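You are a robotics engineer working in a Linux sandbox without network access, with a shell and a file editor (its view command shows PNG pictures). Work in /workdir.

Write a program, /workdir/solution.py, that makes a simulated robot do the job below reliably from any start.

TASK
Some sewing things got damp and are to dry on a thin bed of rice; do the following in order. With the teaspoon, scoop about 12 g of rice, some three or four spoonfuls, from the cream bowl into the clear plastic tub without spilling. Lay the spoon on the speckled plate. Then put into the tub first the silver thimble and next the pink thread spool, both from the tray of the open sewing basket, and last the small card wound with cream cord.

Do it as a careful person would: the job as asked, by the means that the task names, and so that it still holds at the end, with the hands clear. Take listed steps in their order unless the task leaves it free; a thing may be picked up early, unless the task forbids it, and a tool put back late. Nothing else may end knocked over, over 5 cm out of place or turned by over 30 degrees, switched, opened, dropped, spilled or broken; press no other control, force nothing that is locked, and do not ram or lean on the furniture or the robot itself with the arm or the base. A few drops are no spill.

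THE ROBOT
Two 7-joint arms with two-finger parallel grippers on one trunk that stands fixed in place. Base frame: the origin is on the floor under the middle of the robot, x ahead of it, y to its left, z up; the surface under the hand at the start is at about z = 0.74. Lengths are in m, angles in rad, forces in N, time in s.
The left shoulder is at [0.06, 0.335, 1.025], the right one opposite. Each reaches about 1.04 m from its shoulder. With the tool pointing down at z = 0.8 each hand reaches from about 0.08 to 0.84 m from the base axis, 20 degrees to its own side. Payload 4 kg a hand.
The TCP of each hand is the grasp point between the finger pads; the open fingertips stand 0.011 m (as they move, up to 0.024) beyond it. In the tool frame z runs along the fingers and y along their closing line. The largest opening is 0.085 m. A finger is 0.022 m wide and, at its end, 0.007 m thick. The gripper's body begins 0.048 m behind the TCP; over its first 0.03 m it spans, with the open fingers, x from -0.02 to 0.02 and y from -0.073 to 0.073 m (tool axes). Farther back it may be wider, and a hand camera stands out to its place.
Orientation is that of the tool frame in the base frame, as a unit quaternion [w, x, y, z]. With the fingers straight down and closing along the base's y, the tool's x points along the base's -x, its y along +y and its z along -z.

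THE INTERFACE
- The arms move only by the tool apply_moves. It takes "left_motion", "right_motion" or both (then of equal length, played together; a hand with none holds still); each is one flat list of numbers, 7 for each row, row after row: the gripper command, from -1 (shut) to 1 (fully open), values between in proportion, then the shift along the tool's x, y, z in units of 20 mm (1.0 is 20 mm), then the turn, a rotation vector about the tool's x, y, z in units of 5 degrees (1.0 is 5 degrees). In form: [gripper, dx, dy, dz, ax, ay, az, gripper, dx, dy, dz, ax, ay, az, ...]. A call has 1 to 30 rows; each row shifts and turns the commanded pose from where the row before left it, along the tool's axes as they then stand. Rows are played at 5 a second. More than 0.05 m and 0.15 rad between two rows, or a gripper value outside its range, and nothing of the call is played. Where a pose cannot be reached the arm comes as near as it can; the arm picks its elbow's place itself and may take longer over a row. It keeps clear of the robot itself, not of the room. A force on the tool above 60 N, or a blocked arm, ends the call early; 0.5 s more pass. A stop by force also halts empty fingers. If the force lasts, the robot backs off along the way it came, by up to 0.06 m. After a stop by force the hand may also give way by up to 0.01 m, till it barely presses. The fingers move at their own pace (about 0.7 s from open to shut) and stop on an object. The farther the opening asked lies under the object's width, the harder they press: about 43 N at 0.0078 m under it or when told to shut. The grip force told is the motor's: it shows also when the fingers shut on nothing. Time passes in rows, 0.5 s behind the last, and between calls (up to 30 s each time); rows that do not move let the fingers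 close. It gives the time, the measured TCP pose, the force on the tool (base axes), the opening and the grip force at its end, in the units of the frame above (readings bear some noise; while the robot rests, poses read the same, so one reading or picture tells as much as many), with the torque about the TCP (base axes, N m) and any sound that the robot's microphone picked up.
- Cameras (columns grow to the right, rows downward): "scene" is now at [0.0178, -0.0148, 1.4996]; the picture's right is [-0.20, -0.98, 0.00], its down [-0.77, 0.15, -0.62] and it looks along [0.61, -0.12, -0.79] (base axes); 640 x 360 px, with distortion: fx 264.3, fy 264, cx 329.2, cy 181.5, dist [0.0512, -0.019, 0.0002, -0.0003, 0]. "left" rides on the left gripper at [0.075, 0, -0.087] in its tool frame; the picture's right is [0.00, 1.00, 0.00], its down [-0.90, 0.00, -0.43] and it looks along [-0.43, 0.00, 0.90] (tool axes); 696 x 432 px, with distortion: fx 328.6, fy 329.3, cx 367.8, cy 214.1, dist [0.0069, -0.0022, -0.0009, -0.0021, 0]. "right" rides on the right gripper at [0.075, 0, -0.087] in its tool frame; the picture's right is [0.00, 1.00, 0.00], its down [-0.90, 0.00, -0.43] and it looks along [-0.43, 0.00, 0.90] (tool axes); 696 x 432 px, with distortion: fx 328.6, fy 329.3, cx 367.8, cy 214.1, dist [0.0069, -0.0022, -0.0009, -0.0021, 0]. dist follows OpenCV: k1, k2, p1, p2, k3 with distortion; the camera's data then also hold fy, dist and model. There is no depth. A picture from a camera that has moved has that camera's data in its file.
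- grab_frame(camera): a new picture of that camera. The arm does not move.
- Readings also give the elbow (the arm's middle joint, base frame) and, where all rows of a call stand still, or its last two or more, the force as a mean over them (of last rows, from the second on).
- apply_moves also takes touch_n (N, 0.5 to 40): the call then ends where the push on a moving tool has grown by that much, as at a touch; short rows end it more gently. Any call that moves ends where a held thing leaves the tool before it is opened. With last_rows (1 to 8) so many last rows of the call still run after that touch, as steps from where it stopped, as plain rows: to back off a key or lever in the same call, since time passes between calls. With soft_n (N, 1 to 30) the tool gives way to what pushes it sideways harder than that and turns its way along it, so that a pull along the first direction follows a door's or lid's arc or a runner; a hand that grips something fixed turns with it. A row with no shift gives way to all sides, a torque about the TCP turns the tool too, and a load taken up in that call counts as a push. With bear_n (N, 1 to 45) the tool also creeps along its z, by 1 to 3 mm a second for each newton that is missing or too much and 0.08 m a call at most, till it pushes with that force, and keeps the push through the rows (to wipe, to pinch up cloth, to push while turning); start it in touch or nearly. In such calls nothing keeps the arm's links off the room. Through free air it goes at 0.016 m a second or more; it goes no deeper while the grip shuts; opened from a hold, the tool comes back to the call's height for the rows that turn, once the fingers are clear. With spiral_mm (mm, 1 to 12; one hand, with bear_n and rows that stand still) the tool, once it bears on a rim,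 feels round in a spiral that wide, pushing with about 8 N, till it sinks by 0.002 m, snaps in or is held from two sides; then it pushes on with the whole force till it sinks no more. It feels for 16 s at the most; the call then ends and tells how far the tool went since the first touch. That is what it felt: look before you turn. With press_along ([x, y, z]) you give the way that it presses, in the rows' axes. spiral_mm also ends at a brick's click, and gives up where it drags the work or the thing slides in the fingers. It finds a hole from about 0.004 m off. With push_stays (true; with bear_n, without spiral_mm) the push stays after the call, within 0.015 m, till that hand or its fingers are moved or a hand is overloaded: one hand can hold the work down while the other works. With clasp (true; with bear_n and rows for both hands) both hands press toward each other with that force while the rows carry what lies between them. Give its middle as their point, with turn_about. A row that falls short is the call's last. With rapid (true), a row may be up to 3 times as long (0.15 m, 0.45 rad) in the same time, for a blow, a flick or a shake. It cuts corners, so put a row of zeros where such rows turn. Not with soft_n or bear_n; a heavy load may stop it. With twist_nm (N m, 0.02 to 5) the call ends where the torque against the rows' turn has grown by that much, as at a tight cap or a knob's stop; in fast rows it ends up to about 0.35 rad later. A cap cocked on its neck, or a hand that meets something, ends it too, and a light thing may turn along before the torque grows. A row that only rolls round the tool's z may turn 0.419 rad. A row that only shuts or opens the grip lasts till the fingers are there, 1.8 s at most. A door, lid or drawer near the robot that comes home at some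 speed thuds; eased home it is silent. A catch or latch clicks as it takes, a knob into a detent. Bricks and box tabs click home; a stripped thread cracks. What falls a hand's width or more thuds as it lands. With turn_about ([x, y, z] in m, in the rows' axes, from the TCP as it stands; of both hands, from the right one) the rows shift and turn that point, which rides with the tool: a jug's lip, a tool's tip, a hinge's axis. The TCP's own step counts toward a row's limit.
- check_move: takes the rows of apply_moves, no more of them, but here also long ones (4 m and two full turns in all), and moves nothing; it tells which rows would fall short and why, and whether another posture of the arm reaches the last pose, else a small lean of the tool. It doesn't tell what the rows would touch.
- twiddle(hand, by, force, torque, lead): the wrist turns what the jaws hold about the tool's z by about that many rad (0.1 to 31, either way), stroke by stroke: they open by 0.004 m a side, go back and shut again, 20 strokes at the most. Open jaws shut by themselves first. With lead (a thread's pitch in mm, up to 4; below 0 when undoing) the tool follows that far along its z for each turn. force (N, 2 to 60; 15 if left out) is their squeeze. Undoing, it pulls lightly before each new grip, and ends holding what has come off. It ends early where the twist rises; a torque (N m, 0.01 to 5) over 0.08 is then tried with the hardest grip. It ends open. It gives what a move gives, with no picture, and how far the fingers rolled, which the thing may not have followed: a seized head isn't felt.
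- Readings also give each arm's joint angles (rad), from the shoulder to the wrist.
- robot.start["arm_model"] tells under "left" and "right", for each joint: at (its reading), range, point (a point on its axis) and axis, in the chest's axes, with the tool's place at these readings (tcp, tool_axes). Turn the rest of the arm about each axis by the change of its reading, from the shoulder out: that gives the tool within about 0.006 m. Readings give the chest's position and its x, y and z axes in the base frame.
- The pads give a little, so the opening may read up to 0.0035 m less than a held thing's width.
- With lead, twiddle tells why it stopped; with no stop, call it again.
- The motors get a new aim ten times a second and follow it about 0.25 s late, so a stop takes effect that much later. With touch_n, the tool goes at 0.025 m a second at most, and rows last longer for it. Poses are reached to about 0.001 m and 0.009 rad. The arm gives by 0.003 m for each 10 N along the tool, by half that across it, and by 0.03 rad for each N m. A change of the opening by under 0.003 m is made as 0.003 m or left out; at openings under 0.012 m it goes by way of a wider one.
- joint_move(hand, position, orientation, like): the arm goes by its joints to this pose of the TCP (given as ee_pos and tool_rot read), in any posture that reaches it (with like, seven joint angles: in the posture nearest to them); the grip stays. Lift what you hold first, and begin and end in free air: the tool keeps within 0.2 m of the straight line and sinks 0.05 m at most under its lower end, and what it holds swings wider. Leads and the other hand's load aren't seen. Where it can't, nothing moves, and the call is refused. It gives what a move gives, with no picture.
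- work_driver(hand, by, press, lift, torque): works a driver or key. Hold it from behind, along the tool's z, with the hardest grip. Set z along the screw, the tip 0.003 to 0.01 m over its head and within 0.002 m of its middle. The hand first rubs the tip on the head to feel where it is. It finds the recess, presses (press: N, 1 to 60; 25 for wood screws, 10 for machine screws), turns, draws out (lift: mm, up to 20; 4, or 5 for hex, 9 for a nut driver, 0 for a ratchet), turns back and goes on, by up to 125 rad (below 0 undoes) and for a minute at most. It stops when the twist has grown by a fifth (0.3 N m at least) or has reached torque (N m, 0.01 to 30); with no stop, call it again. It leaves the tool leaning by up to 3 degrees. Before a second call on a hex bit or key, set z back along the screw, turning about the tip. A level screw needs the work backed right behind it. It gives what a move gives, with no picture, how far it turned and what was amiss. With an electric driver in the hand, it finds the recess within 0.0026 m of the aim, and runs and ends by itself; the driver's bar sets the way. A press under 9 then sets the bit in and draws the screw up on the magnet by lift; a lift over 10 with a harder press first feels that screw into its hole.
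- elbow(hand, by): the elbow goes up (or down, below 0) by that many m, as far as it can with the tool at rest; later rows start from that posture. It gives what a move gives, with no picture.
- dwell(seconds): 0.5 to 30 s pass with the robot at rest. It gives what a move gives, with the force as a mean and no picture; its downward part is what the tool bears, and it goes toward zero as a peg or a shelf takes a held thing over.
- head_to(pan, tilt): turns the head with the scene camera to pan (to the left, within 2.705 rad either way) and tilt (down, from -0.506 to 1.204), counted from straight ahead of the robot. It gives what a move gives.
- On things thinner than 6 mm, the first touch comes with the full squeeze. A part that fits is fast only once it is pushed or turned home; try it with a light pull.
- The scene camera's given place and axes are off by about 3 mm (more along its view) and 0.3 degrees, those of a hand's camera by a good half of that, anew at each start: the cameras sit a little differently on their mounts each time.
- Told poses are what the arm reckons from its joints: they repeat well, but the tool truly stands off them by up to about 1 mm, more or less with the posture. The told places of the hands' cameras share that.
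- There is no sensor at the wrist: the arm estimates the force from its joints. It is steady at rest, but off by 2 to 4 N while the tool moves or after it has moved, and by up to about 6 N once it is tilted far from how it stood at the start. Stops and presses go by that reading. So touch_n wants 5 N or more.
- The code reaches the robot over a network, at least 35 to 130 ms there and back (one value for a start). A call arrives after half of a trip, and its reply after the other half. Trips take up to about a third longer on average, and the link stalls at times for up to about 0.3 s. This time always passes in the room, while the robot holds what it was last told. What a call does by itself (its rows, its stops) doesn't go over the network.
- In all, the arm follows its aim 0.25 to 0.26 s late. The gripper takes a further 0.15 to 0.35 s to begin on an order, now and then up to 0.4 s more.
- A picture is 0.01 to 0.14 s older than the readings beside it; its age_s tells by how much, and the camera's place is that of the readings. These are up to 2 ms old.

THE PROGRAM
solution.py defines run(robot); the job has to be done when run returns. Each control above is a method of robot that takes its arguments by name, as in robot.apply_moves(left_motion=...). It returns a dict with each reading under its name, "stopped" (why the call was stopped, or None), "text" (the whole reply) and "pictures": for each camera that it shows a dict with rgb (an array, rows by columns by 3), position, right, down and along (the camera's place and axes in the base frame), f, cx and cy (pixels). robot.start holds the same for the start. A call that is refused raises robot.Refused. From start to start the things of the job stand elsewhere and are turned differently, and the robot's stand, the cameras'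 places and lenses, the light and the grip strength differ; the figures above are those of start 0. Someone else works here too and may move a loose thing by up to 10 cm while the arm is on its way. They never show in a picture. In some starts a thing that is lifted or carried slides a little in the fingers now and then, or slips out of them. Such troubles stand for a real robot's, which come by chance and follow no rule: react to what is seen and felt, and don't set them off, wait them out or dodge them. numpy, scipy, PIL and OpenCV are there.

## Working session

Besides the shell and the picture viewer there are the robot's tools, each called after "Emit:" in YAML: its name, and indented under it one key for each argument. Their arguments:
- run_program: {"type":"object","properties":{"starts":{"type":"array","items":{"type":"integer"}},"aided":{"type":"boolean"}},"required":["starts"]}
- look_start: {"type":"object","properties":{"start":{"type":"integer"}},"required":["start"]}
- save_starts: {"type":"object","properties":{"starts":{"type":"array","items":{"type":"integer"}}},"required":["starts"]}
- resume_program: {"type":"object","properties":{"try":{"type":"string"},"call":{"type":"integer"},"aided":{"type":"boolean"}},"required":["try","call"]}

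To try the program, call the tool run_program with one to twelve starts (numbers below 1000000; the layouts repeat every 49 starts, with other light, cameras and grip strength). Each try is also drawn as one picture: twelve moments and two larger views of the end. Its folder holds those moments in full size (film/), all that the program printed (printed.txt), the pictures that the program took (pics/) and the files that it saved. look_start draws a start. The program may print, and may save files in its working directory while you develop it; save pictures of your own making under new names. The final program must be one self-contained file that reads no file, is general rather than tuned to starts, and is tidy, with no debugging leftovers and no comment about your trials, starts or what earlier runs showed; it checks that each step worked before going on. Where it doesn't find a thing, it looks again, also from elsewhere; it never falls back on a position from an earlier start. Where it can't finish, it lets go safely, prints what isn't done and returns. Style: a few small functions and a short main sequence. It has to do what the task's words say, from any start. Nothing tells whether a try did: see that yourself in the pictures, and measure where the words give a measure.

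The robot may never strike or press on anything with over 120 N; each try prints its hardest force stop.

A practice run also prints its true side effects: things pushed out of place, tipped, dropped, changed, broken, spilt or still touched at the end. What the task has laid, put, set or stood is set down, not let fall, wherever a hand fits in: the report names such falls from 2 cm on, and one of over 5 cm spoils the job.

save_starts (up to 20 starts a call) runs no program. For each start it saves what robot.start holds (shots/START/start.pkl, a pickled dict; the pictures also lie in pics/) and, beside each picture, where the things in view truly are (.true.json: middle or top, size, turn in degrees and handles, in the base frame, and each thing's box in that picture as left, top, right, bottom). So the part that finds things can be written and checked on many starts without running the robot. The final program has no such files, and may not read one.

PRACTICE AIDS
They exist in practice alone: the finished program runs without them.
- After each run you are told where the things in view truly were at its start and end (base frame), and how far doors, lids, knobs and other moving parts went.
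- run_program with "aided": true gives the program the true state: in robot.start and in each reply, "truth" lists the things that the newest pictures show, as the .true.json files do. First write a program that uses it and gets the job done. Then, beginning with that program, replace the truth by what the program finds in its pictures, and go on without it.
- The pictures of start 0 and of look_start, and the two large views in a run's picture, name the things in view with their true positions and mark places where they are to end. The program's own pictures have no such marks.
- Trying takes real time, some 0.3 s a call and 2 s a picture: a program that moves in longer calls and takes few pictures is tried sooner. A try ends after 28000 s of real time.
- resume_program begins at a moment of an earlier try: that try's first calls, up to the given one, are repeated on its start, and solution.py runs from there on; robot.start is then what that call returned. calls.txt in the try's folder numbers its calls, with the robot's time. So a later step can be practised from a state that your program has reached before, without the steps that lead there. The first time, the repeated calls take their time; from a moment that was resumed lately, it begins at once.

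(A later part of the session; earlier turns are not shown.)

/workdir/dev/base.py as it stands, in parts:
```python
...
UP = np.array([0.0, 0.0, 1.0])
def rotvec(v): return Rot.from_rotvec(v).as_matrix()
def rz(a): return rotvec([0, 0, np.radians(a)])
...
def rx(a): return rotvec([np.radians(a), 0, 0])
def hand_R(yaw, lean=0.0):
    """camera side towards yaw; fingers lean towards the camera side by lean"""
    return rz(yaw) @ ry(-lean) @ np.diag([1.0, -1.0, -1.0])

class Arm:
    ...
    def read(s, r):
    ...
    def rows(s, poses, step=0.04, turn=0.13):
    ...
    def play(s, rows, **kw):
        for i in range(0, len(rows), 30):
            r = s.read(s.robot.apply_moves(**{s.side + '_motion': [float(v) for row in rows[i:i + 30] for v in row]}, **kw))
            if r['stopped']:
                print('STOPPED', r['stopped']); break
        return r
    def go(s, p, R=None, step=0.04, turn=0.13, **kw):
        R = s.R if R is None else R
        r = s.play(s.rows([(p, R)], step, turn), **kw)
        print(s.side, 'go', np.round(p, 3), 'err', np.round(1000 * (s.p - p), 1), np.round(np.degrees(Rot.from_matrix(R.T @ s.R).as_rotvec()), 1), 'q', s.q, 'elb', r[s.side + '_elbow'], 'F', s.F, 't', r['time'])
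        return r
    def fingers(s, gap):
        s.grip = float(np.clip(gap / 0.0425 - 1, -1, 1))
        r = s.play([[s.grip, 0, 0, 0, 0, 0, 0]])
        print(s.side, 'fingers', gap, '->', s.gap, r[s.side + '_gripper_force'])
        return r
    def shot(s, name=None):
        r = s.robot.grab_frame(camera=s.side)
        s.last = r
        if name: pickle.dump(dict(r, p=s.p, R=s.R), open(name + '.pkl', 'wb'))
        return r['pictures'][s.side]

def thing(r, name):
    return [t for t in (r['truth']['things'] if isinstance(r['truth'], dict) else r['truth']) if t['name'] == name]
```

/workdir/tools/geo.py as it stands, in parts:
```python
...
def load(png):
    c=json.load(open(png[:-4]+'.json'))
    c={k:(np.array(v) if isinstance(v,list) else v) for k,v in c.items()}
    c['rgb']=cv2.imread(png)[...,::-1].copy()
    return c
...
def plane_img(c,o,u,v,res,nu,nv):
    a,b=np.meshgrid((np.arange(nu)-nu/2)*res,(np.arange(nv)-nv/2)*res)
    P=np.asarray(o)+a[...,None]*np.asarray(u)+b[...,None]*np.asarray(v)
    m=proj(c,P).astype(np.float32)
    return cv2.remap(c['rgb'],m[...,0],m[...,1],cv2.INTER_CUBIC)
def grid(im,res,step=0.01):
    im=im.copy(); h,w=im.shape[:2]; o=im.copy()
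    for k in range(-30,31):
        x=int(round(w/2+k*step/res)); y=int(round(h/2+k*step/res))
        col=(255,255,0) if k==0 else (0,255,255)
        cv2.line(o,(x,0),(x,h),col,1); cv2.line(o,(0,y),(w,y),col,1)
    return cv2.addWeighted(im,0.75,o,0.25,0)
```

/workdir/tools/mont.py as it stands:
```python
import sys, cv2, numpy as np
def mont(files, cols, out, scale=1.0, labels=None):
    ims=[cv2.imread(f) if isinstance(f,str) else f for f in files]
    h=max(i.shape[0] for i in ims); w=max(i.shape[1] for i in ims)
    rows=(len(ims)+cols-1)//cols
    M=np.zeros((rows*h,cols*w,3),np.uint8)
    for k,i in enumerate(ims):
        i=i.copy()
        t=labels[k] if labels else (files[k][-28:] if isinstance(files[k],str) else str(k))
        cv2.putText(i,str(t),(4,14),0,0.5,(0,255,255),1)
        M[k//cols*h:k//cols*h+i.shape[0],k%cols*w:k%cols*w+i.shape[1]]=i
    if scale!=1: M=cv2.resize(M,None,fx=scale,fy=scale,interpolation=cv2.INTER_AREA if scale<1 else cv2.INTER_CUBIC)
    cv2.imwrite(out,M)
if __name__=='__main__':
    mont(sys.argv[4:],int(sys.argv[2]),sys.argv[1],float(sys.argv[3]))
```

```bash
cd /workdir; python3 - <<'E'
import sys; sys.path.insert(0,'tools')
from geo import *
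P='runs/006_start0/pics/'
c=load(P+'025_left.png'); print(c['position'])
i2=grid(plane_img(c,[.456,-.0495,1.0],[1,0,0],[0,0,-1],0.00012,1400,500),.00012)
i3=grid(plane_img(c,[.59,-.2,.774],[0.96,0.28,0],[0,0,-1],0.0002,1400,500),.0002)
cv2.imwrite('view/m1.png',np.clip(np.vstack([i2,i3])[...,::-1]*1.4,0,255).astype(np.uint8))
E
```

```text
[0.4695 0.1919 0.9587]
```

View /workdir/view/m1.png

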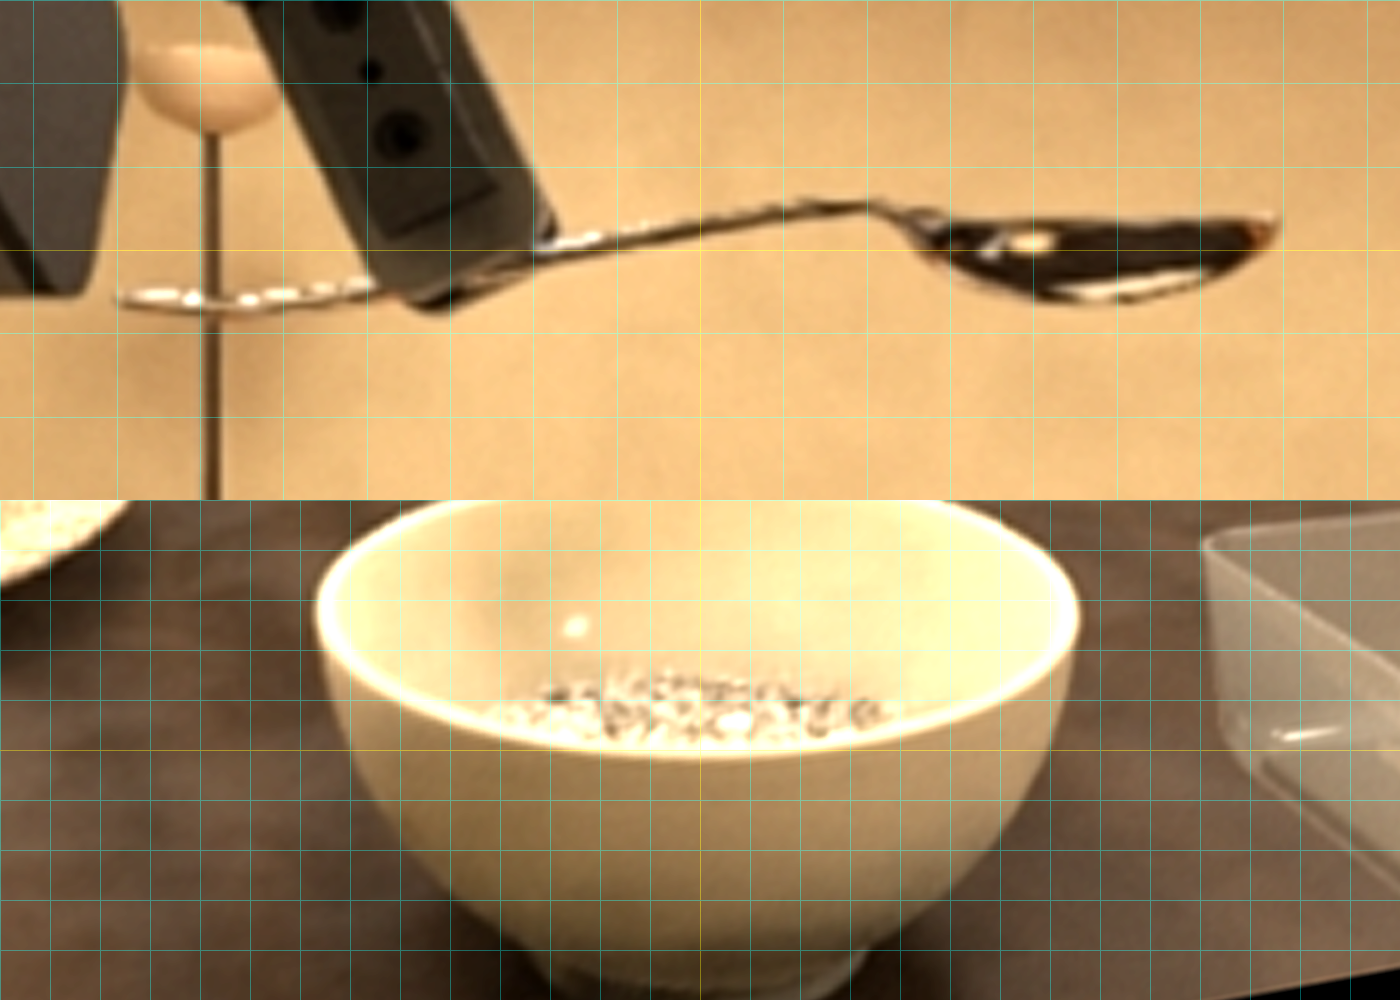

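```bash
cd /workdir; cat > dev/e3.py <<'E'
def run(robot):
    L, R = Arm(robot, 'left'), Arm(robot, 'right')
    R.grip = -1
    beta = 25
    H0 = hand_R(0, beta)
    tip_t = np.array([-0.011, 0, 0.024]) + H0.T @ np.array([0.106, 0, 0.0105])
    def pose(tip, yaw, pitch, extra=np.eye(3)):
        H = extra @ hand_R(yaw, beta - pitch)
        return np.array(tip) - H @ tip_t, H
    B = np.array([0.59, -0.2, 0]); T = np.array([0.77, -0.18, 0])
    yaw = 60; u = rz(yaw)[:, 0]
    def P(x, z, pitch): return pose(B + x * u + z * UP, yaw, pitch)
    R.go(*P(0.05, 1.0, 0))
    for k in range(3):
        R.go(*P(0.0, 0.83, 50))
        R.go(*P(-0.005, 0.775, 50), step=0.01)
        R.shot()
        for w in [(0, 0.757, 48), (0.025, 0.757, 38), (0.04, 0.764, 31), (0.048, 0.775, 24), (0.053, 0.79, 17), (0.055, 0.81, 7), (0.05, 0.83, 0)]:
            R.go(*P(*w), step=0.004, turn=0.03)
            if k == 0: R.shot(); print(thing(R.last, 'teaspoon'))
        R.shot()
        R.go(*pose(T + 0.83 * UP + 0.02 * u, yaw, 0), step=0.015)
        R.shot()
        for a in ([15, 30, 45, 60, 75] if k == 0 else [75]):
            R.go(*pose(T + (0.83 - 0.06 * min(1, a / 45)) * UP + 0.02 * u, yaw, 0, rx(-a * .9) @ rotvec(np.radians(a * 0.2) * np.cross(UP, u))), step=0.01, turn=0.06)
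            R.shot()
        print(thing(R.last, 'notions tub'), thing(R.last, 'cereal bowl'))
        R.go(*pose(T + 0.83 * UP + 0.02 * u, yaw, 20), step=0.015)
        R.shot()
    print(R.r['text'])
E
cat dev/base.py dev/e3.py > solution.py
```

```text
(no output)
```

Emit:
resume_program:
  try: "006_start0"
  call: 17
  aided: true

```text
start 0: the program ran to its end; ended at 113 s after 67 calls; force stops 0; side effects: drawer teaspoon is still touched; picture: runs/007_start0/film.png
truly, at the start (base frame, m): teaspoon middle [0.359, -0.006, 0.747], turned -86.0 degrees; cereal bowl middle [0.59, -0.2, 0.774], turned 90.0 degrees; notions tub middle [0.77, -0.18, 0.765], turned 90.0 degrees; plate middle [0.38, -0.452, 0.753], turned 84.0 degrees; thimble middle [0.725, 0.375, 0.82], turned 90.0 degrees; thread spool middle [0.785, 0.35, 0.825], turned 90.0 degrees; card of piping cord middle [0.432, 0.009, 0.755], turned 17.0 degrees; drinking glass middle [0.405, -0.178, 0.814], turned 90.0 degrees; starch can cap middle [0.498, 0.342, 0.864], turned 100.0 degrees; steam iron middle [0.66, 0.168, 0.863], turned -81.0 degrees; starch can middle [0.498, 0.342, 0.803], turned 100.0 degrees; steam iron cord middle [0.428, 0.272, 0.749]; thread spool middle [0.65, 0.275, 0.825], turned 90.0 degrees; thread spool middle [0.605, 0.362, 0.825], turned 90.0 degrees; steam iron plug middle [0.33, 0.507, 0.875], turned 0.0 degrees; notions tray middle [0.69, 0.319, 0.821], turned 90.0 degrees
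truly, at the end (base frame, m): teaspoon middle [0.746, -0.221, 0.85], turned 60.0 degrees; cereal bowl middle [0.59, -0.2, 0.774], turned 90.0 degrees; notions tub middle [0.77, -0.18, 0.765], turned 90.0 degrees; plate middle [0.38, -0.452, 0.753], turned 84.0 degrees; thimble middle [0.725, 0.375, 0.82], turned 90.0 degrees; thread spool middle [0.785, 0.35, 0.825], turned 90.0 degrees; card of piping cord middle [0.432, 0.009, 0.755], turned 17.0 degrees; starch can cap middle [0.498, 0.342, 0.864], turned 100.0 degrees; drinking glass middle [0.405, -0.178, 0.814], turned 90.0 degrees; to-do note middle [0.874, 0.05, 0.749], its own corners [[0.941, 0.027, 0.748], [0.926, 0.098, 0.748], [0.807, 0.073, 0.748], [0.822, 0.002, 0.748]], 100% lying open; note pad middle [0.874, 0.05, 0.744], turned 102.0 degrees; pin dish middle [0.745, 0.102, 0.755], turned 98.0 degrees; steam iron plug middle [0.33, 0.507, 0.875], turned 0.0 degrees; starch can middle [0.498, 0.342, 0.803], turned 100.0 degrees; steam iron middle [0.66, 0.168, 0.863], turned -81.0 degrees; steam iron cord middle [0.428, 0.272, 0.749]
truly, parts that move: sewing basket lid turns from 0 (shut) to 108 (open) degrees: 108 at the start, 108 to 108 on the way, 108 at the end
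1.005  0.63 ] elb [0.351, -0.3072, 1.328] F [-0.1 -0.8 -1.2] t 95.9
right go [ 0.569 -0.237  0.833] err [-0.3  1.  -0.8] [-0.1 -0.1 -0.3] q [ 0.01   0.731 -0.272  1.557  0.223  0.874  0.693] elb [0.34, -0.3332, 1.3391] F [-0.1 -1.  -0.4] t 97.3
right go [ 0.568 -0.238  0.836] err [ 0.1 -1.1  0.5] [ 0.1  0.  -0. ] q [-0.11   0.698 -0.347  1.641  0.161  0.754  0.785] elb [0.3269, -0.3649, 1.348] F [ 0.2 -0.1 -1.2] t 98.9
right go [ 0.566 -0.242  0.839] err [ 0.2  0.9 -0.1] [ 0.2 -0.   0.2] q [-0.305  0.693 -0.485  1.758  0.07   0.581  0.937] elb [0.3119, -0.4161, 1.3513] F [ 0.4 -1.  -1. ] t 100.7
right go [ 0.562 -0.249  0.846] err [-0.4  0.1  0.4] [-0.4  0.1 -0.1] q [-0.483  0.702 -0.62   1.845  0.014  0.468  1.065] elb [0.2949, -0.4609, 1.3479] F [-0.1 -0.5 -2.2] t 102.3
right go [ 0.727 -0.255  0.846] err [ 0.6 -0.4 -1.8] [ 0.  -0.2  0.1] q [-0.305  0.979 -0.527  1.175  0.065  0.845  1.047] elb [0.3891, -0.44, 1.262] F [-1.2  0.  -2.2] t 105.5
right go [ 0.731 -0.156  0.865] err [ -3.2 -18.8  -2.8] [ 5.6 13.2  1.7] q [0.534 1.468 0.209 0.052 0.553 1.859 0.71 ] elb [0.4228, -0.1209, 1.0669] F [ 1.1  0.2 -0.6] t 110.5
[{'name': 'notions tub', 'centre': [0.77, -0.18, 0.765], 'size': [0.13, 0.09, 0.05], 'yaw': 90.0, 'tilt': 0, 'foot_top_z': [0.74, 0.79]}] [{'name': 'cereal bowl', 'centre': [0.59, -0.2, 0.774], 'size': [0.15, 0.148, 0.068], 'yaw': 90.0, 'tilt': 0, 'foot_top_z': [0.74, 0.808]}]
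right go [ 0.733 -0.244  0.881] err [-0.5  1.7 -0.4] [-0.3  0.1 -0.3] q [ 0.026  1.007 -0.215  0.777  0.119  1.311  0.888] elb [0.415, -0.326, 1.2498] F [-0.3 -0.5 -0.9] t 112.8
time: 112.8
left_ee_pos: [0.3896, 0.2348, 1.152]
left_tool_rot: [0.004, 0.067, 0.998, 0.003]
left_wrist_force: [1.7, -0.5, -1.0]
left_torque: [0.17, 0.18, 0.16]
left_finger_gap: 0.0853
left_gripper_force: 0.0
left_joint angles: [-0.771, 0.443, -1.646, 1.426, 0.459, 1.733, 2.473]
left_elbow: [0.1769, 0.4611, 1.4081]
right_ee_pos: [0.7323, -0.2427, 0.8809]
right_tool_rot: [-0.02, 0.864, 0.502, 0.04]
right_wrist_force: [-0.3, -0.5, -0.9]
right_torque: [0.1, -0.01, -0.08]
right_finger_gap: 0.008
right_gripper_force: 42.9
right_joint angles: [0.026, 1.007, -0.215, 0.777, 0.119, 1.311, 0.888]
right_elbow: [0.415, -0.326, 1.2498]
right joints allow a turn about the tool's z of: [4.189, -2.443]
the left upper arm leant on something, up to 14 N
chest position: [-0.0001, -0.0004, 1.0248]
chest axes: [[1.0, 0.0, 0.0], [0.0, 1.0, 0.0004], [0.0, -0.0004, 1.0]]
head pan, tilt: [-0.199, 0.902]
stops so far: 1
```

```bash
cd /workdir; D=runs/007_start0; cut -c1-200 $D/printed.txt | head -28 | sed 's/elb.*F/F/; s/.size.*yaw/yaw/'; python3 tools/mont.py view/m1.png 5 0.55 $(ls $D/pics/*right.png | tail -25)
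```

```text
right go [ 0.562 -0.249  1.016] err [-0.   0.3  0.2] [ 0.3 -0.  -0.1] q [-0.456  0.419 -0.55   1.593 -0.188  0.962  1.11 ] F [-1.5 -0.3 -1.2] t 31.4
right go [ 0.562 -0.249  0.922] err [0.2 0.3 0.1] [-0.2 -0.1  0.6] q [ 0.234  0.827 -0.209  1.114  0.414  1.581  0.56 ] F [-0.4 -0.6  0.1] t 33.4
right go [ 0.559 -0.253  0.867] err [-0.1 -0.4 -0.8] [ 0.3  0.3 -0.3] q [ 0.218  0.878 -0.206  1.201  0.421  1.447  0.539] F [ 0.7  0.1 -0.5] t 35.3
right go [ 0.56  -0.251  0.847] err [ 0.1 -0.   0.7] [-0.2 -0.   0.1] q [ 0.211  0.885 -0.209  1.244  0.421  1.372  0.52 ] F [-1.1 -0.2 -0.6] t 37.2
[{'name': 'teaspoon', 'centre': [0.565, -0.243, 0.807], yaw': 60.0, 'tilt': 48, 'foot_top_z': [0.751, 0.864], 'handles': [[0.559, -0.255, 0.821]]}]
right go [ 0.566 -0.242  0.835] err [-0.9  0.3 -0.4] [ 0.1 -0.3 -0.1] q [ 0.126  0.827 -0.26   1.368  0.374  1.171  0.545] F [-0.2  0.1 -1.4] t 39.1
[{'name': 'teaspoon', 'centre': [0.573, -0.228, 0.797], yaw': 60.0, 'tilt': 38, 'foot_top_z': [0.748, 0.846], 'handles': [[0.565, -0.242, 0.809]]}]
right go [ 0.569 -0.237  0.832] err [ 0.3 -0.3  0.7] [ 0.   0.2 -0.1] q [ 0.049  0.782 -0.305  1.459  0.335  1.025  0.583] F [ 0.6 -0.3 -0.7] t 41.0
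[{'name': 'teaspoon', 'centre': [0.579, -0.219, 0.798], yaw': 60.0, 'tilt': 31, 'foot_top_z': [0.756, 0.839], 'handles': [[0.571, -0.234, 0.807]]}]
right go [ 0.569 -0.237  0.833] err [ 0.4  0.1 -1. ] [ 0.2 -0.1 -0.3] q [-0.044  0.747 -0.358  1.548  0.293  0.89   0.641] F [-0.6 -0.3 -1.8] t 42.6
[{'name': 'teaspoon', 'centre': [0.581, -0.215, 0.799], yaw': 60.0, 'tilt': 24, 'foot_top_z': [0.764, 0.834], 'handles': [[0.572, -0.231, 0.807]]}]
right go [ 0.568 -0.238  0.836] err [-0.3  0.2  0.1] [-0.4  0.2  0.3] q [-0.152  0.707 -0.421  1.651  0.244  0.747  0.705] F [-0.6 -0.3 -1.5] t 44.3
[{'name': 'teaspoon', 'centre': [0.582, -0.213, 0.807], yaw': 59.0, 'tilt': 17, 'foot_top_z': [0.78, 0.834], 'handles': [[0.573, -0.23, 0.813]]}]
right go [ 0.566 -0.242  0.839] err [-0.1 -0.4  0.2] [ 0.  -0.1 -0. ] q [-0.351  0.707 -0.555  1.761  0.164  0.579  0.857] F [ 0.5  0.  -1.6] t 46.2
[{'name': 'teaspoon', 'centre': [0.582, -0.214, 0.815], yaw': 60.0, 'tilt': 7, 'foot_top_z': [0.8, 0.831], 'handles': [[0.573, -0.23, 0.817]]}]
right go [ 0.562 -0.249  0.846] err [ 0.3  0.6 -0.5] [ 0.1 -0.2 -0.2] q [-0.515  0.728 -0.679  1.833  0.115  0.485  0.976] F [-1.8 -0.4 -2.2] t 48.0
[{'name': 'teaspoon', 'centre': [0.58, -0.217, 0.826], yaw': 60.0, 'tilt': 0, 'foot_top_z': [0.818, 0.833], 'handles': [[0.57, -0.234, 0.825]]}]
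right go [ 0.727 -0.255  0.846] err [ 0.7 -0.6 -0.8] [0.2 0.1 0. ] q [-0.337  0.997 -0.602  1.169  0.15   0.853  0.995] F [-1.4 -1.2 -1.8] t 51.0
right go [ 0.727 -0.246  0.852] err [-0.1 -0.3  1.9] [ 0.  -0.   0.1] q [-0.094  0.93  -0.401  1.108  0.3    0.956  0.794] F [-1.7 -0.4 -0.5] t 52.7
right go [ 0.728 -0.231  0.855] err [-0.7 -0.2 -1.3] [-0.1  0.1  0. ] q [ 0.15   0.967 -0.227  0.988  0.452  1.121  0.632] F [-0.2 -0.3 -1.9] t 54.5
right go [ 0.729 -0.209  0.852] err [0.8 0.  0.8] [ 0.  -0.1  0. ] q [ 0.361  1.11  -0.089  0.738  0.572  1.384  0.557] F [-0.7 -1.2  0. ] t 56.3
right go [ 0.73  -0.183  0.863] err [-0.6  0.5 -0.3] [ 0.1  0.1 -0.1] q [0.513 1.377 0.04  0.248 0.675 1.758 0.649] F [ 0.8 -0.5 -0.6] t 58.0
right go [ 0.731 -0.156  0.865] err [ -3.1 -23.8  -2.8] [ 5.1 12.2  1.2] q [0.531 1.48  0.101 0.038 0.677 1.869 0.723] F [ 0.2 -0.9 -1.1] t 59.1
[{'name': 'notions tub', 'centre': [0.77, -0.18, 0.765], yaw': 90.0, 'tilt': 0, 'foot_top_z': [0.74, 0.79]}] [{'name': 'cereal bowl', 'centre': [0.59, -0.2, 0.774], 'size'
right go [ 0.733 -0.244  0.881] err [-0.1  0.9 -0.5] [ 0.1 -0.3 -0.1] q [-0.007  1.028 -0.323  0.752  0.216  1.337  0.846] F [-1.1 -0.8 -1. ] t 61.5
right go [ 0.562 -0.249  0.922] err [ 0.2 -0.6  0.7] [-0.5  0.3  0.1] q [ 0.25   0.815 -0.169  1.127  0.389  1.559  0.585] F [ 1.1 -0.4 -1.4] t 63.2
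right go [ 0.559 -0.253  0.867] err [-0.8  0.2 -0.9] [ 0.4 -0.1  0.1] q [ 0.244  0.878 -0.162  1.199  0.394  1.445  0.552] F [ 0. -1.  0.] t 65.0
right go [ 0.56  -0.251  0.847] err [0.5 0.5 0.2] [ 0.1 -0.1 -0. ] q [ 0.23   0.885 -0.169  1.237  0.389  1.37   0.543] F [ 0.  -0.3  0.1] t 66.8
```

View /workdir/view/m1.png

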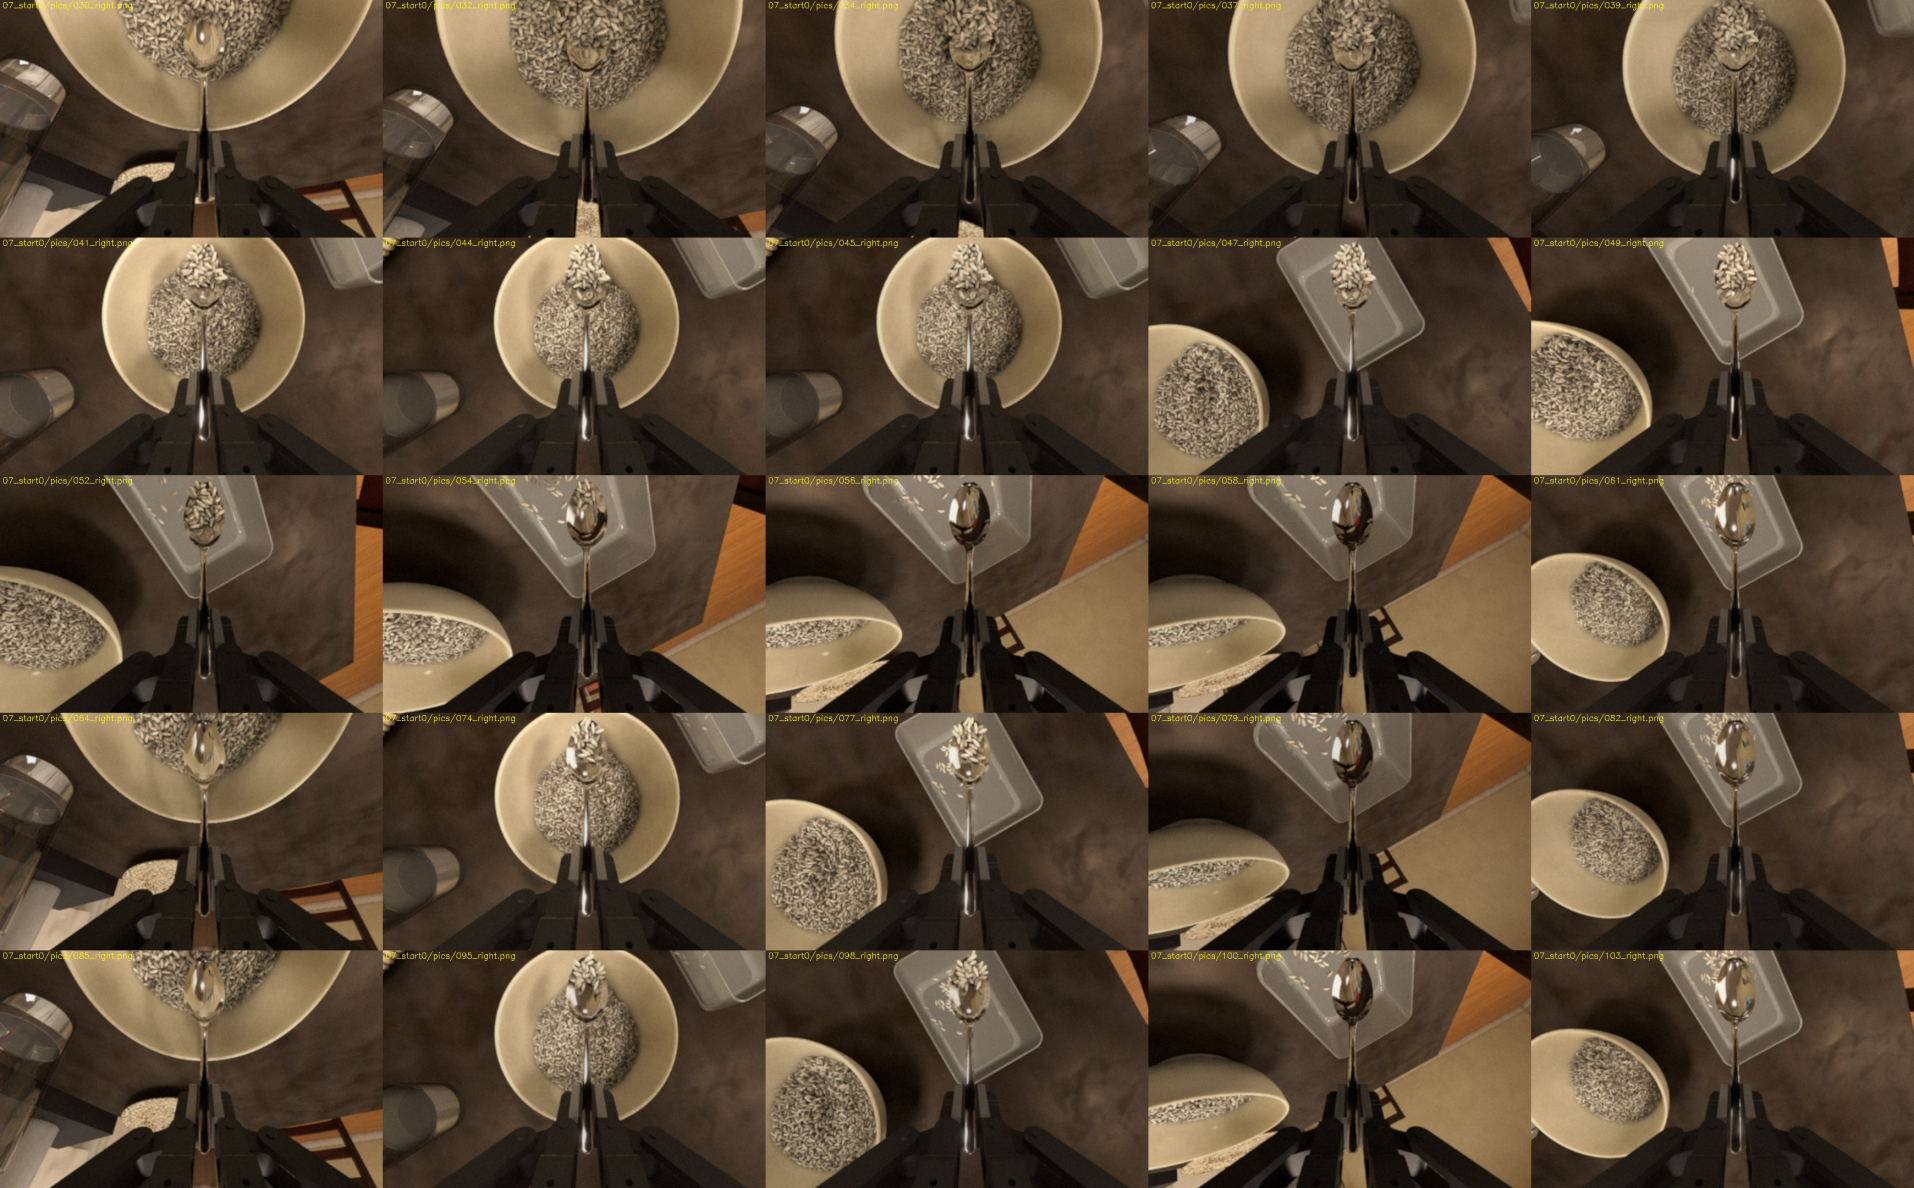

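```bash
cd /workdir; python3 - <<'E'
import sys; sys.path.insert(0,'tools')
from geo import *
from mont import mont
P='runs/007_start0/pics/'
ims=[]
for n in ['047','077','098']:
    im=cv2.imread(P+n+'_right.png')[0:150,295:445]; ims.append(cv2.resize(im,None,fx=4,fy=4,interpolation=cv2.INTER_CUBIC))
for n in ['058','061','103']:
    c=load(P+n+'_right.png')
    ims.append(grid(plane_img(c,[.77,-.17,.744],[0,-1,0],[-1,0,0],0.0002,600,600),.0002)[...,::-1])
mont(ims,3,'view/m1.png')
E
```

```text
(no output)
```

View /workdir/view/m1.png

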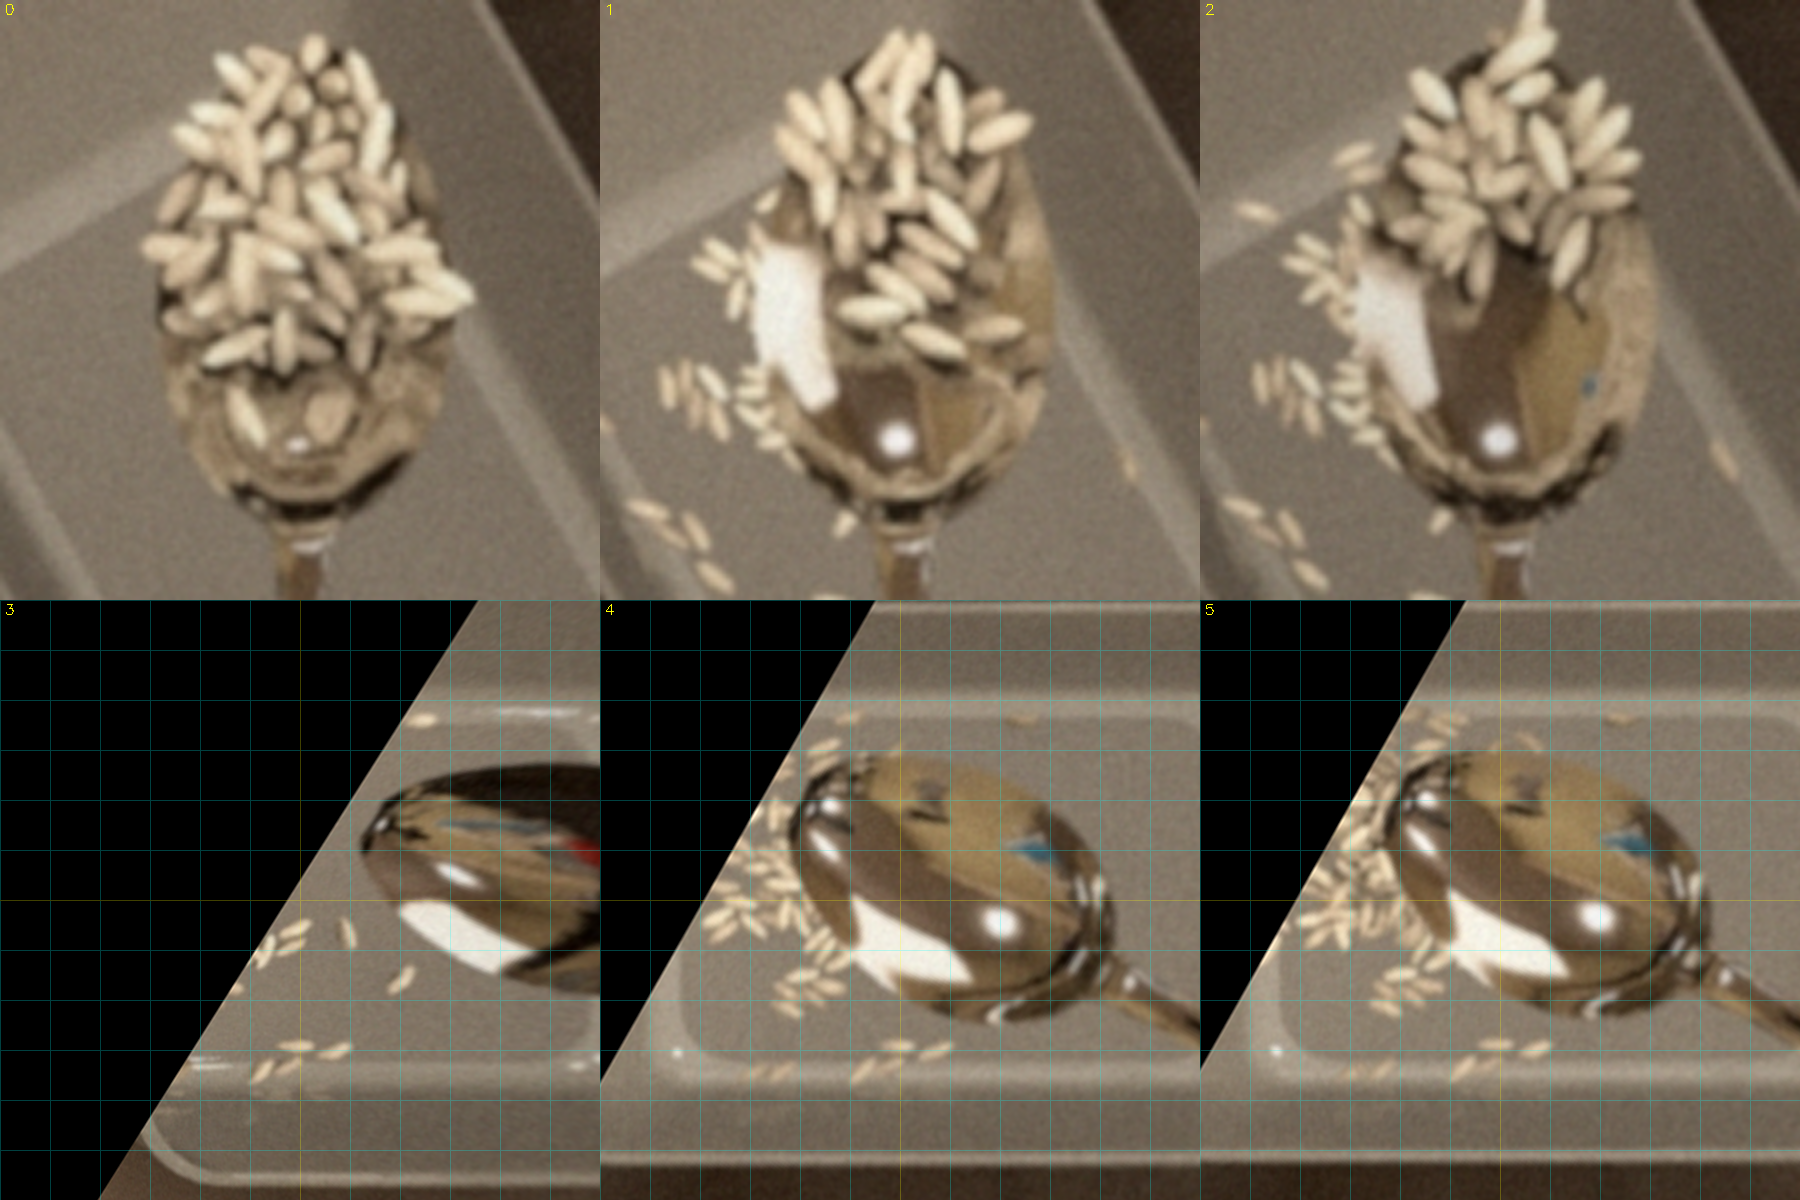

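```bash
cd /workdir; python3 - <<'E'
s=open('dev/base.py').read()
s=s.replace("""            if r['stopped']:
""","""            extra = [l for l in r['text'].split('\\n') if not l.startswith(('time', 'left_', 'right_', 'chest', 'head pan', 'left joints', 'right joints', 'stops so'))]
            if extra: print('NOTE', extra)
            if r['stopped']:
""")
open('dev/base.py','w').write(s)
E
cat > dev/e4.py <<'E'
def run(robot):
    L, R = Arm(robot, 'left'), Arm(robot, 'right')
    sp = thing(robot.start, 'teaspoon')[0]
    L.go([L.p[0], L.p[1], 1.12], hand_R(200))
    L.go([0.5, 0.32, 1.15], hand_R(270))
    yaw, beta = sp['yaw'], 25
    u = rz(yaw)[:, 0]
    c = np.array([*sp['centre'][:2], 0.74])
    H = hand_R(yaw, beta)
    p = c - 0.036 * u - H @ np.array([-0.011, 0, 0.024])
    R.go([0.42, -0.15, 1.05], hand_R(90))
    R.go([p[0], p[1], 1.0], H)
    R.fingers(0.025)
    R.go(p + 0.01 * UP, H)
    R.go(p - 0.006 * UP, H, step=0.002, touch_n=5)
    R.go(p + 0.0005 * UP, H)
    R.fingers(0)
    R.go(p + 0.2 * UP, H)
    H0 = hand_R(0, beta)
    tip_t = np.array([-0.011, 0, 0.024]) + H0.T @ np.array([0.106, 0, 0.0105])
    def pose(tip, yaw, pitch, extra=np.eye(3)):
        H = extra @ hand_R(yaw, beta - pitch)
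        return np.array(tip) - H @ tip_t, H
    B = np.array([0.59, -0.2, 0])
    R.go(*pose(B + 0.94 * UP, 60, 0))
    R.shot('empty')
    path = [(-0.025, 0.765, 58), (-0.015, 0.755, 52), (0, 0.754, 44), (0.02, 0.755, 38), (0.035, 0.759, 31.5), (0.045, 0.766, 26.5), (0.053, 0.776, 21), (0.058, 0.79, 14.5), (0.06, 0.81, 5), (0.055, 0.825, 0)]
    spots = [(x, y) for x in (0.58, 0.72) for y in (-0.36, -0.46, -0.56)]
    for k, yaw in enumerate([60, 105, 35, 80, 130, 55]):
        u = rz(yaw)[:, 0]
        def P(x, z, pitch): return pose(B + x * u + z * UP, yaw, pitch)
        R.go(*P(-0.03, 0.83, 58))
        R.play(R.rows([P(-0.03, 0.78, 60)], 0.02) , )
        R.play(R.rows([P(*w) for w in path], 0.006, 0.05))
        R.shot('load%d' % k); print(thing(R.last, 'teaspoon')[0]['tilt'])
        x, y = spots[k]
        R.play(R.rows([pose([x - 0.05, y, 0.84], 90, 0), pose([x - 0.05, y, 0.765], 90, 10)], 0.025, 0.1))
        R.play(R.rows([pose([x - 0.04, y, 0.755], 90, 25), pose([x + 0.04, y, 0.755], 90, 62)], 0.006, 0.05))
        R.go(*pose([x, y, 0.84], 90, 40))
    R.go(*pose([0.38, -0.48, 0.82], 90, 0))
    R.go(*pose([0.38, -0.48, 0.775], 90, 0), step=0.01)
    R.fingers(0.085)
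    R.go(R.p + 0.05 * UP)
    for k, (x, y) in enumerate(spots):
        H = hand_R(90, 25.5)
        R.go(np.array([x, y, 0.89]) - H @ np.array([0.075, 0, -0.087]) - [0, 0.015, 0], H)
        R.shot('spot%d' % k)
    R.go([0.6, -0.25, 0.9], hand_R(90)); R.shot('bowl')
    R.fingers(0)
    for d in (0, 0.02, 0.035):
        R.go([0.59, -0.2 + d, 0.81], hand_R(0))
        R.go([0.59, -0.2 + d, 0.765], hand_R(0), step=0.003, touch_n=5)
    R.go([0.59, -0.2, 0.9], hand_R(0))
E
cat dev/base.py dev/e4.py > solution.py
```

```text
(no output)
```

Emit:
run_program:
  starts: [4]
  aided: true

```text
start 4: the program ran to its end; ended at 190 s after 80 calls; force stops 0; side effects: spilled 20 ml or g; something was spilt; picture: runs/008_start4/film.png
truly, at the start (base frame, m): teaspoon middle [0.455, -0.045, 0.747], turned -1.0 degrees; cereal bowl middle [0.59, -0.2, 0.774], turned 90.0 degrees; notions tub middle [0.77, -0.18, 0.765], turned 90.0 degrees; plate middle [0.377, -0.544, 0.753], turned -8.0 degrees; thread spool middle [0.785, 0.35, 0.825], turned 90.0 degrees; card of piping cord middle [0.499, 0.06, 0.755], turned 105.0 degrees; starch can cap middle [0.498, 0.342, 0.864], turned 100.0 degrees; steam iron middle [0.66, 0.169, 0.863], turned -81.0 degrees; drinking glass middle [0.405, -0.178, 0.814], turned 90.0 degrees; thread spool middle [0.65, 0.275, 0.825], turned 90.0 degrees; starch can middle [0.498, 0.342, 0.803], turned 100.0 degrees; thread spool middle [0.605, 0.362, 0.825], turned 90.0 degrees; steam iron cord middle [0.428, 0.272, 0.749]; notions tray middle [0.69, 0.319, 0.821], turned 90.0 degrees; sewing basket lid middle [0.69, 0.461, 0.914], turned to 108.0 degrees (shut 0.0, open 108.0); elastic roll middle [0.765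, 0.272, 0.824], turned 90.0 degrees
truly, at the end (base frame, m): teaspoon middle [0.38, -0.55, 0.756], turned 90.0 degrees; cereal bowl middle [0.59, -0.2, 0.774], turned 90.0 degrees; notions tub middle [0.77, -0.18, 0.765], turned 90.0 degrees; plate middle [0.377, -0.544, 0.753], turned -8.0 degrees; thimble middle [0.725, 0.375, 0.82], turned 90.0 degrees; thread spool middle [0.785, 0.35, 0.825], turned 90.0 degrees; card of piping cord middle [0.499, 0.06, 0.755], turned 105.0 degrees; drinking glass middle [0.405, -0.178, 0.814], turned 90.0 degrees; starch can cap middle [0.498, 0.342, 0.864], turned 100.0 degrees; sewing basket lid middle [0.69, 0.461, 0.914], turned to 108.0 degrees (shut 0.0, open 108.0); thread spool middle [0.605, 0.362, 0.825], turned 90.0 degrees; starch can middle [0.498, 0.342, 0.803], turned 100.0 degrees; thread spool middle [0.65, 0.275, 0.825], turned 90.0 degrees; steam iron middle [0.66, 0.169, 0.863], turned -81.0 degrees; pin dish middle [0.745, 0.102, 0.755], turned 98.0 degrees; steam iron plug middle [0.33, 0.507, 0.875], turned 0.0 degrees
truly, parts that move: sewing basket lid turns from 0 (shut) to 108 (open) degrees: 108 at the start, 108 to 108 on the way, 108 at the end
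047] F [-0.9 -0.3 -0.1] t 167.2
right go [ 0.6  -0.25  0.9 ] err [-0.3  0.1  0.4] [-0.  -0.2 -0.2] q [-0.34   0.915 -1.025  1.332  0.777  1.312  0.88 ] elb [0.3679, -0.4479, 1.2861] F [-1.3 -0.6  0.3] t 170.4
right fingers 0 -> 0.0 18.9
right go [ 0.59 -0.2   0.81] err [1.  0.2 0.6] [0.  0.3 0.2] q [-0.08   0.89  -0.592  1.44   0.552  0.976 -0.653] elb [0.3831, -0.3631, 1.292] F [-2.9  1.4  0.1] t 175.6
NOTE ["stopped in row 16 (right hand): the force on the tool changed by as much as was asked; the commanded pose now lies on the row's line, as far along as the tool got"]
STOPPED stopped in row 16 (right hand): the force on the tool changed by as much as was asked; the commanded pose now lies on the row's line, as far along as the tool got
right go [ 0.59  -0.2    0.765] err [-0.4  0.2  8.7] [0.1 0.1 0.1] q [-0.075  0.946 -0.576  1.463  0.595  0.908 -0.682] elb [0.3979, -0.362, 1.273] F [-0.9  1.   1.5] t 179.3
right go [ 0.59 -0.18  0.81] err [-0.4 -0.1 -0.3] [ 0.  -0.1 -0.3] q [-0.045  0.902 -0.597  1.417  0.555  0.993 -0.674] elb [0.388, -0.3511, 1.288] F [-2.1  0.3  0.9] t 180.4
NOTE ["stopped in row 15 (right hand): the force on the tool changed by as much as was asked; the commanded pose now lies on the row's line, as far along as the tool got"]
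STOPPED stopped in row 15 (right hand): the force on the tool changed by as much as was asked; the commanded pose now lies on the row's line, as far along as the tool got
right go [ 0.59  -0.18   0.765] err [ 0.4 -0.2  9.2] [ 0.  -0.1  0.1] q [-0.028  0.953 -0.56   1.433  0.572  0.923 -0.695] elb [0.401, -0.3458, 1.2711] F [-1.7  0.8  2. ] t 183.9
right go [ 0.59  -0.165  0.81 ] err [-0.8  0.2 -0.2] [ 0.  -0.1  0.1] q [-0.007  0.904 -0.578  1.4    0.536  0.997 -0.691] elb [0.3888, -0.3391, 1.2872] F [-0.9  1.  -0.2] t 184.8
NOTE ["stopped in row 13 (right hand): the force on the tool changed by as much as was asked; the commanded pose now lies on the row's line, as far along as the tool got"]
STOPPED stopped in row 13 (right hand): the force on the tool changed by as much as was asked; the commanded pose now lies on the row's line, as far along as the tool got
right go [ 0.59  -0.165  0.765] err [ 1.4 -1.3 14.6] [ 0.  -0.1  0.2] q [ 0.005  0.949 -0.548  1.41   0.552  0.939 -0.7  ] elb [0.4001, -0.3348, 1.273] F [-0.9  0.2  0.9] t 187.9
right go [ 0.59 -0.2   0.9 ] err [-1.3  1.5 -0.8] [-0.1  0.2 -0.3] q [-0.093  0.771 -0.632  1.351  0.468  1.166 -0.581] elb [0.3489, -0.363, 1.3291] F [-1.2  0.2  0.4] t 190.1
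```

```bash
cd /workdir; D=runs/008_start4; grep -v "^right go" $D/printed.txt | cut -c1-200 | head -20; python3 - <<'E'
import sys; sys.path.insert(0,'tools')
from geo import *
from mont import mont
D='runs/008_start4/'
def pk(n): return pickle.load(open(D+n+'.pkl','rb'))['pictures']['right']
ims=[cv2.resize(pk('load%d'%k)['rgb'][0:150,320:420,::-1],None,fx=3,fy=3,interpolation=cv2.INTER_CUBIC) for k in range(6)]
top=np.hstack(ims)
spots = [(x, y) for x in (0.58, 0.72) for y in (-0.36, -0.46, -0.56)]
ims=[plane_img(pk('spot%d'%k),[x,y,.741],[1,0,0],[0,-1,0],0.0003,600,400)[...,::-1] for k,(x,y) in enumerate(spots)]
cv2.imwrite('view/m1.png',np.vstack([top,np.hstack(ims[:3]),np.hstack(ims[3:])]))
E
```

```text
left go [0.503 0.206 1.12 ] err [-0.1  0.2  0.2] [-0.1  0.1 -0. ] q [-0.056  0.405 -0.541  1.168  0.204  1.623  2.353] elb [0.2219, 0.3449, 1.4129] F [0.4 0.7 0. ] t 1.2
left go [0.5  0.32 1.15] err [-0.1  0.   0.2] [ 0.   0.2 -0.2] q [-0.154  0.323 -0.267  1.147  0.08   1.682  1.478] elb [0.1901, 0.3558, 1.4239] F [ 0.   1.5 -0.4] t 3.8
right fingers 0.025 -> 0.0252 0.0
NOTE ["stopped in row 8 (right hand): the force on the tool changed by as much as was asked; the commanded pose now lies on the row's line, as far along as the tool got"]
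STOPPED stopped in row 8 (right hand): the force on the tool changed by as much as was asked; the commanded pose now lies on the row's line, as far along as the tool got
right fingers 0 -> 0.0081 23.0
1
1
2
2
2
2
NOTE ['right hand out of reach, approached as far as the arm can: row 17 (row 17: joint 4 at its end (1 is at the shoulder); short by 0.018 m and 0.017 rad)']
right fingers 0.085 -> 0.0851 0.0
NOTE ['right hand out of reach, approached as far as the arm can: row 1 (row 1: joint 4 at its end (1 is at the shoulder); short by 0.012 m and 0.0 rad)']
right fingers 0 -> 0.0 18.9
NOTE ["stopped in row 16 (right hand): the force on the tool changed by as much as was asked; the commanded pose now lies on the row's line, as far along as the tool got"]
STOPPED stopped in row 16 (right hand): the force on the tool changed by as much as was asked; the commanded pose now lies on the row's line, as far along as the tool got
NOTE ["stopped in row 15 (right hand): the force on the tool changed by as much as was asked; the commanded pose now lies on the row's line, as far along as the tool got"]
STOPPED stopped in row 15 (right hand): the force on the tool changed by as much as was asked; the commanded pose now lies on the row's line, as far along as the tool got
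```

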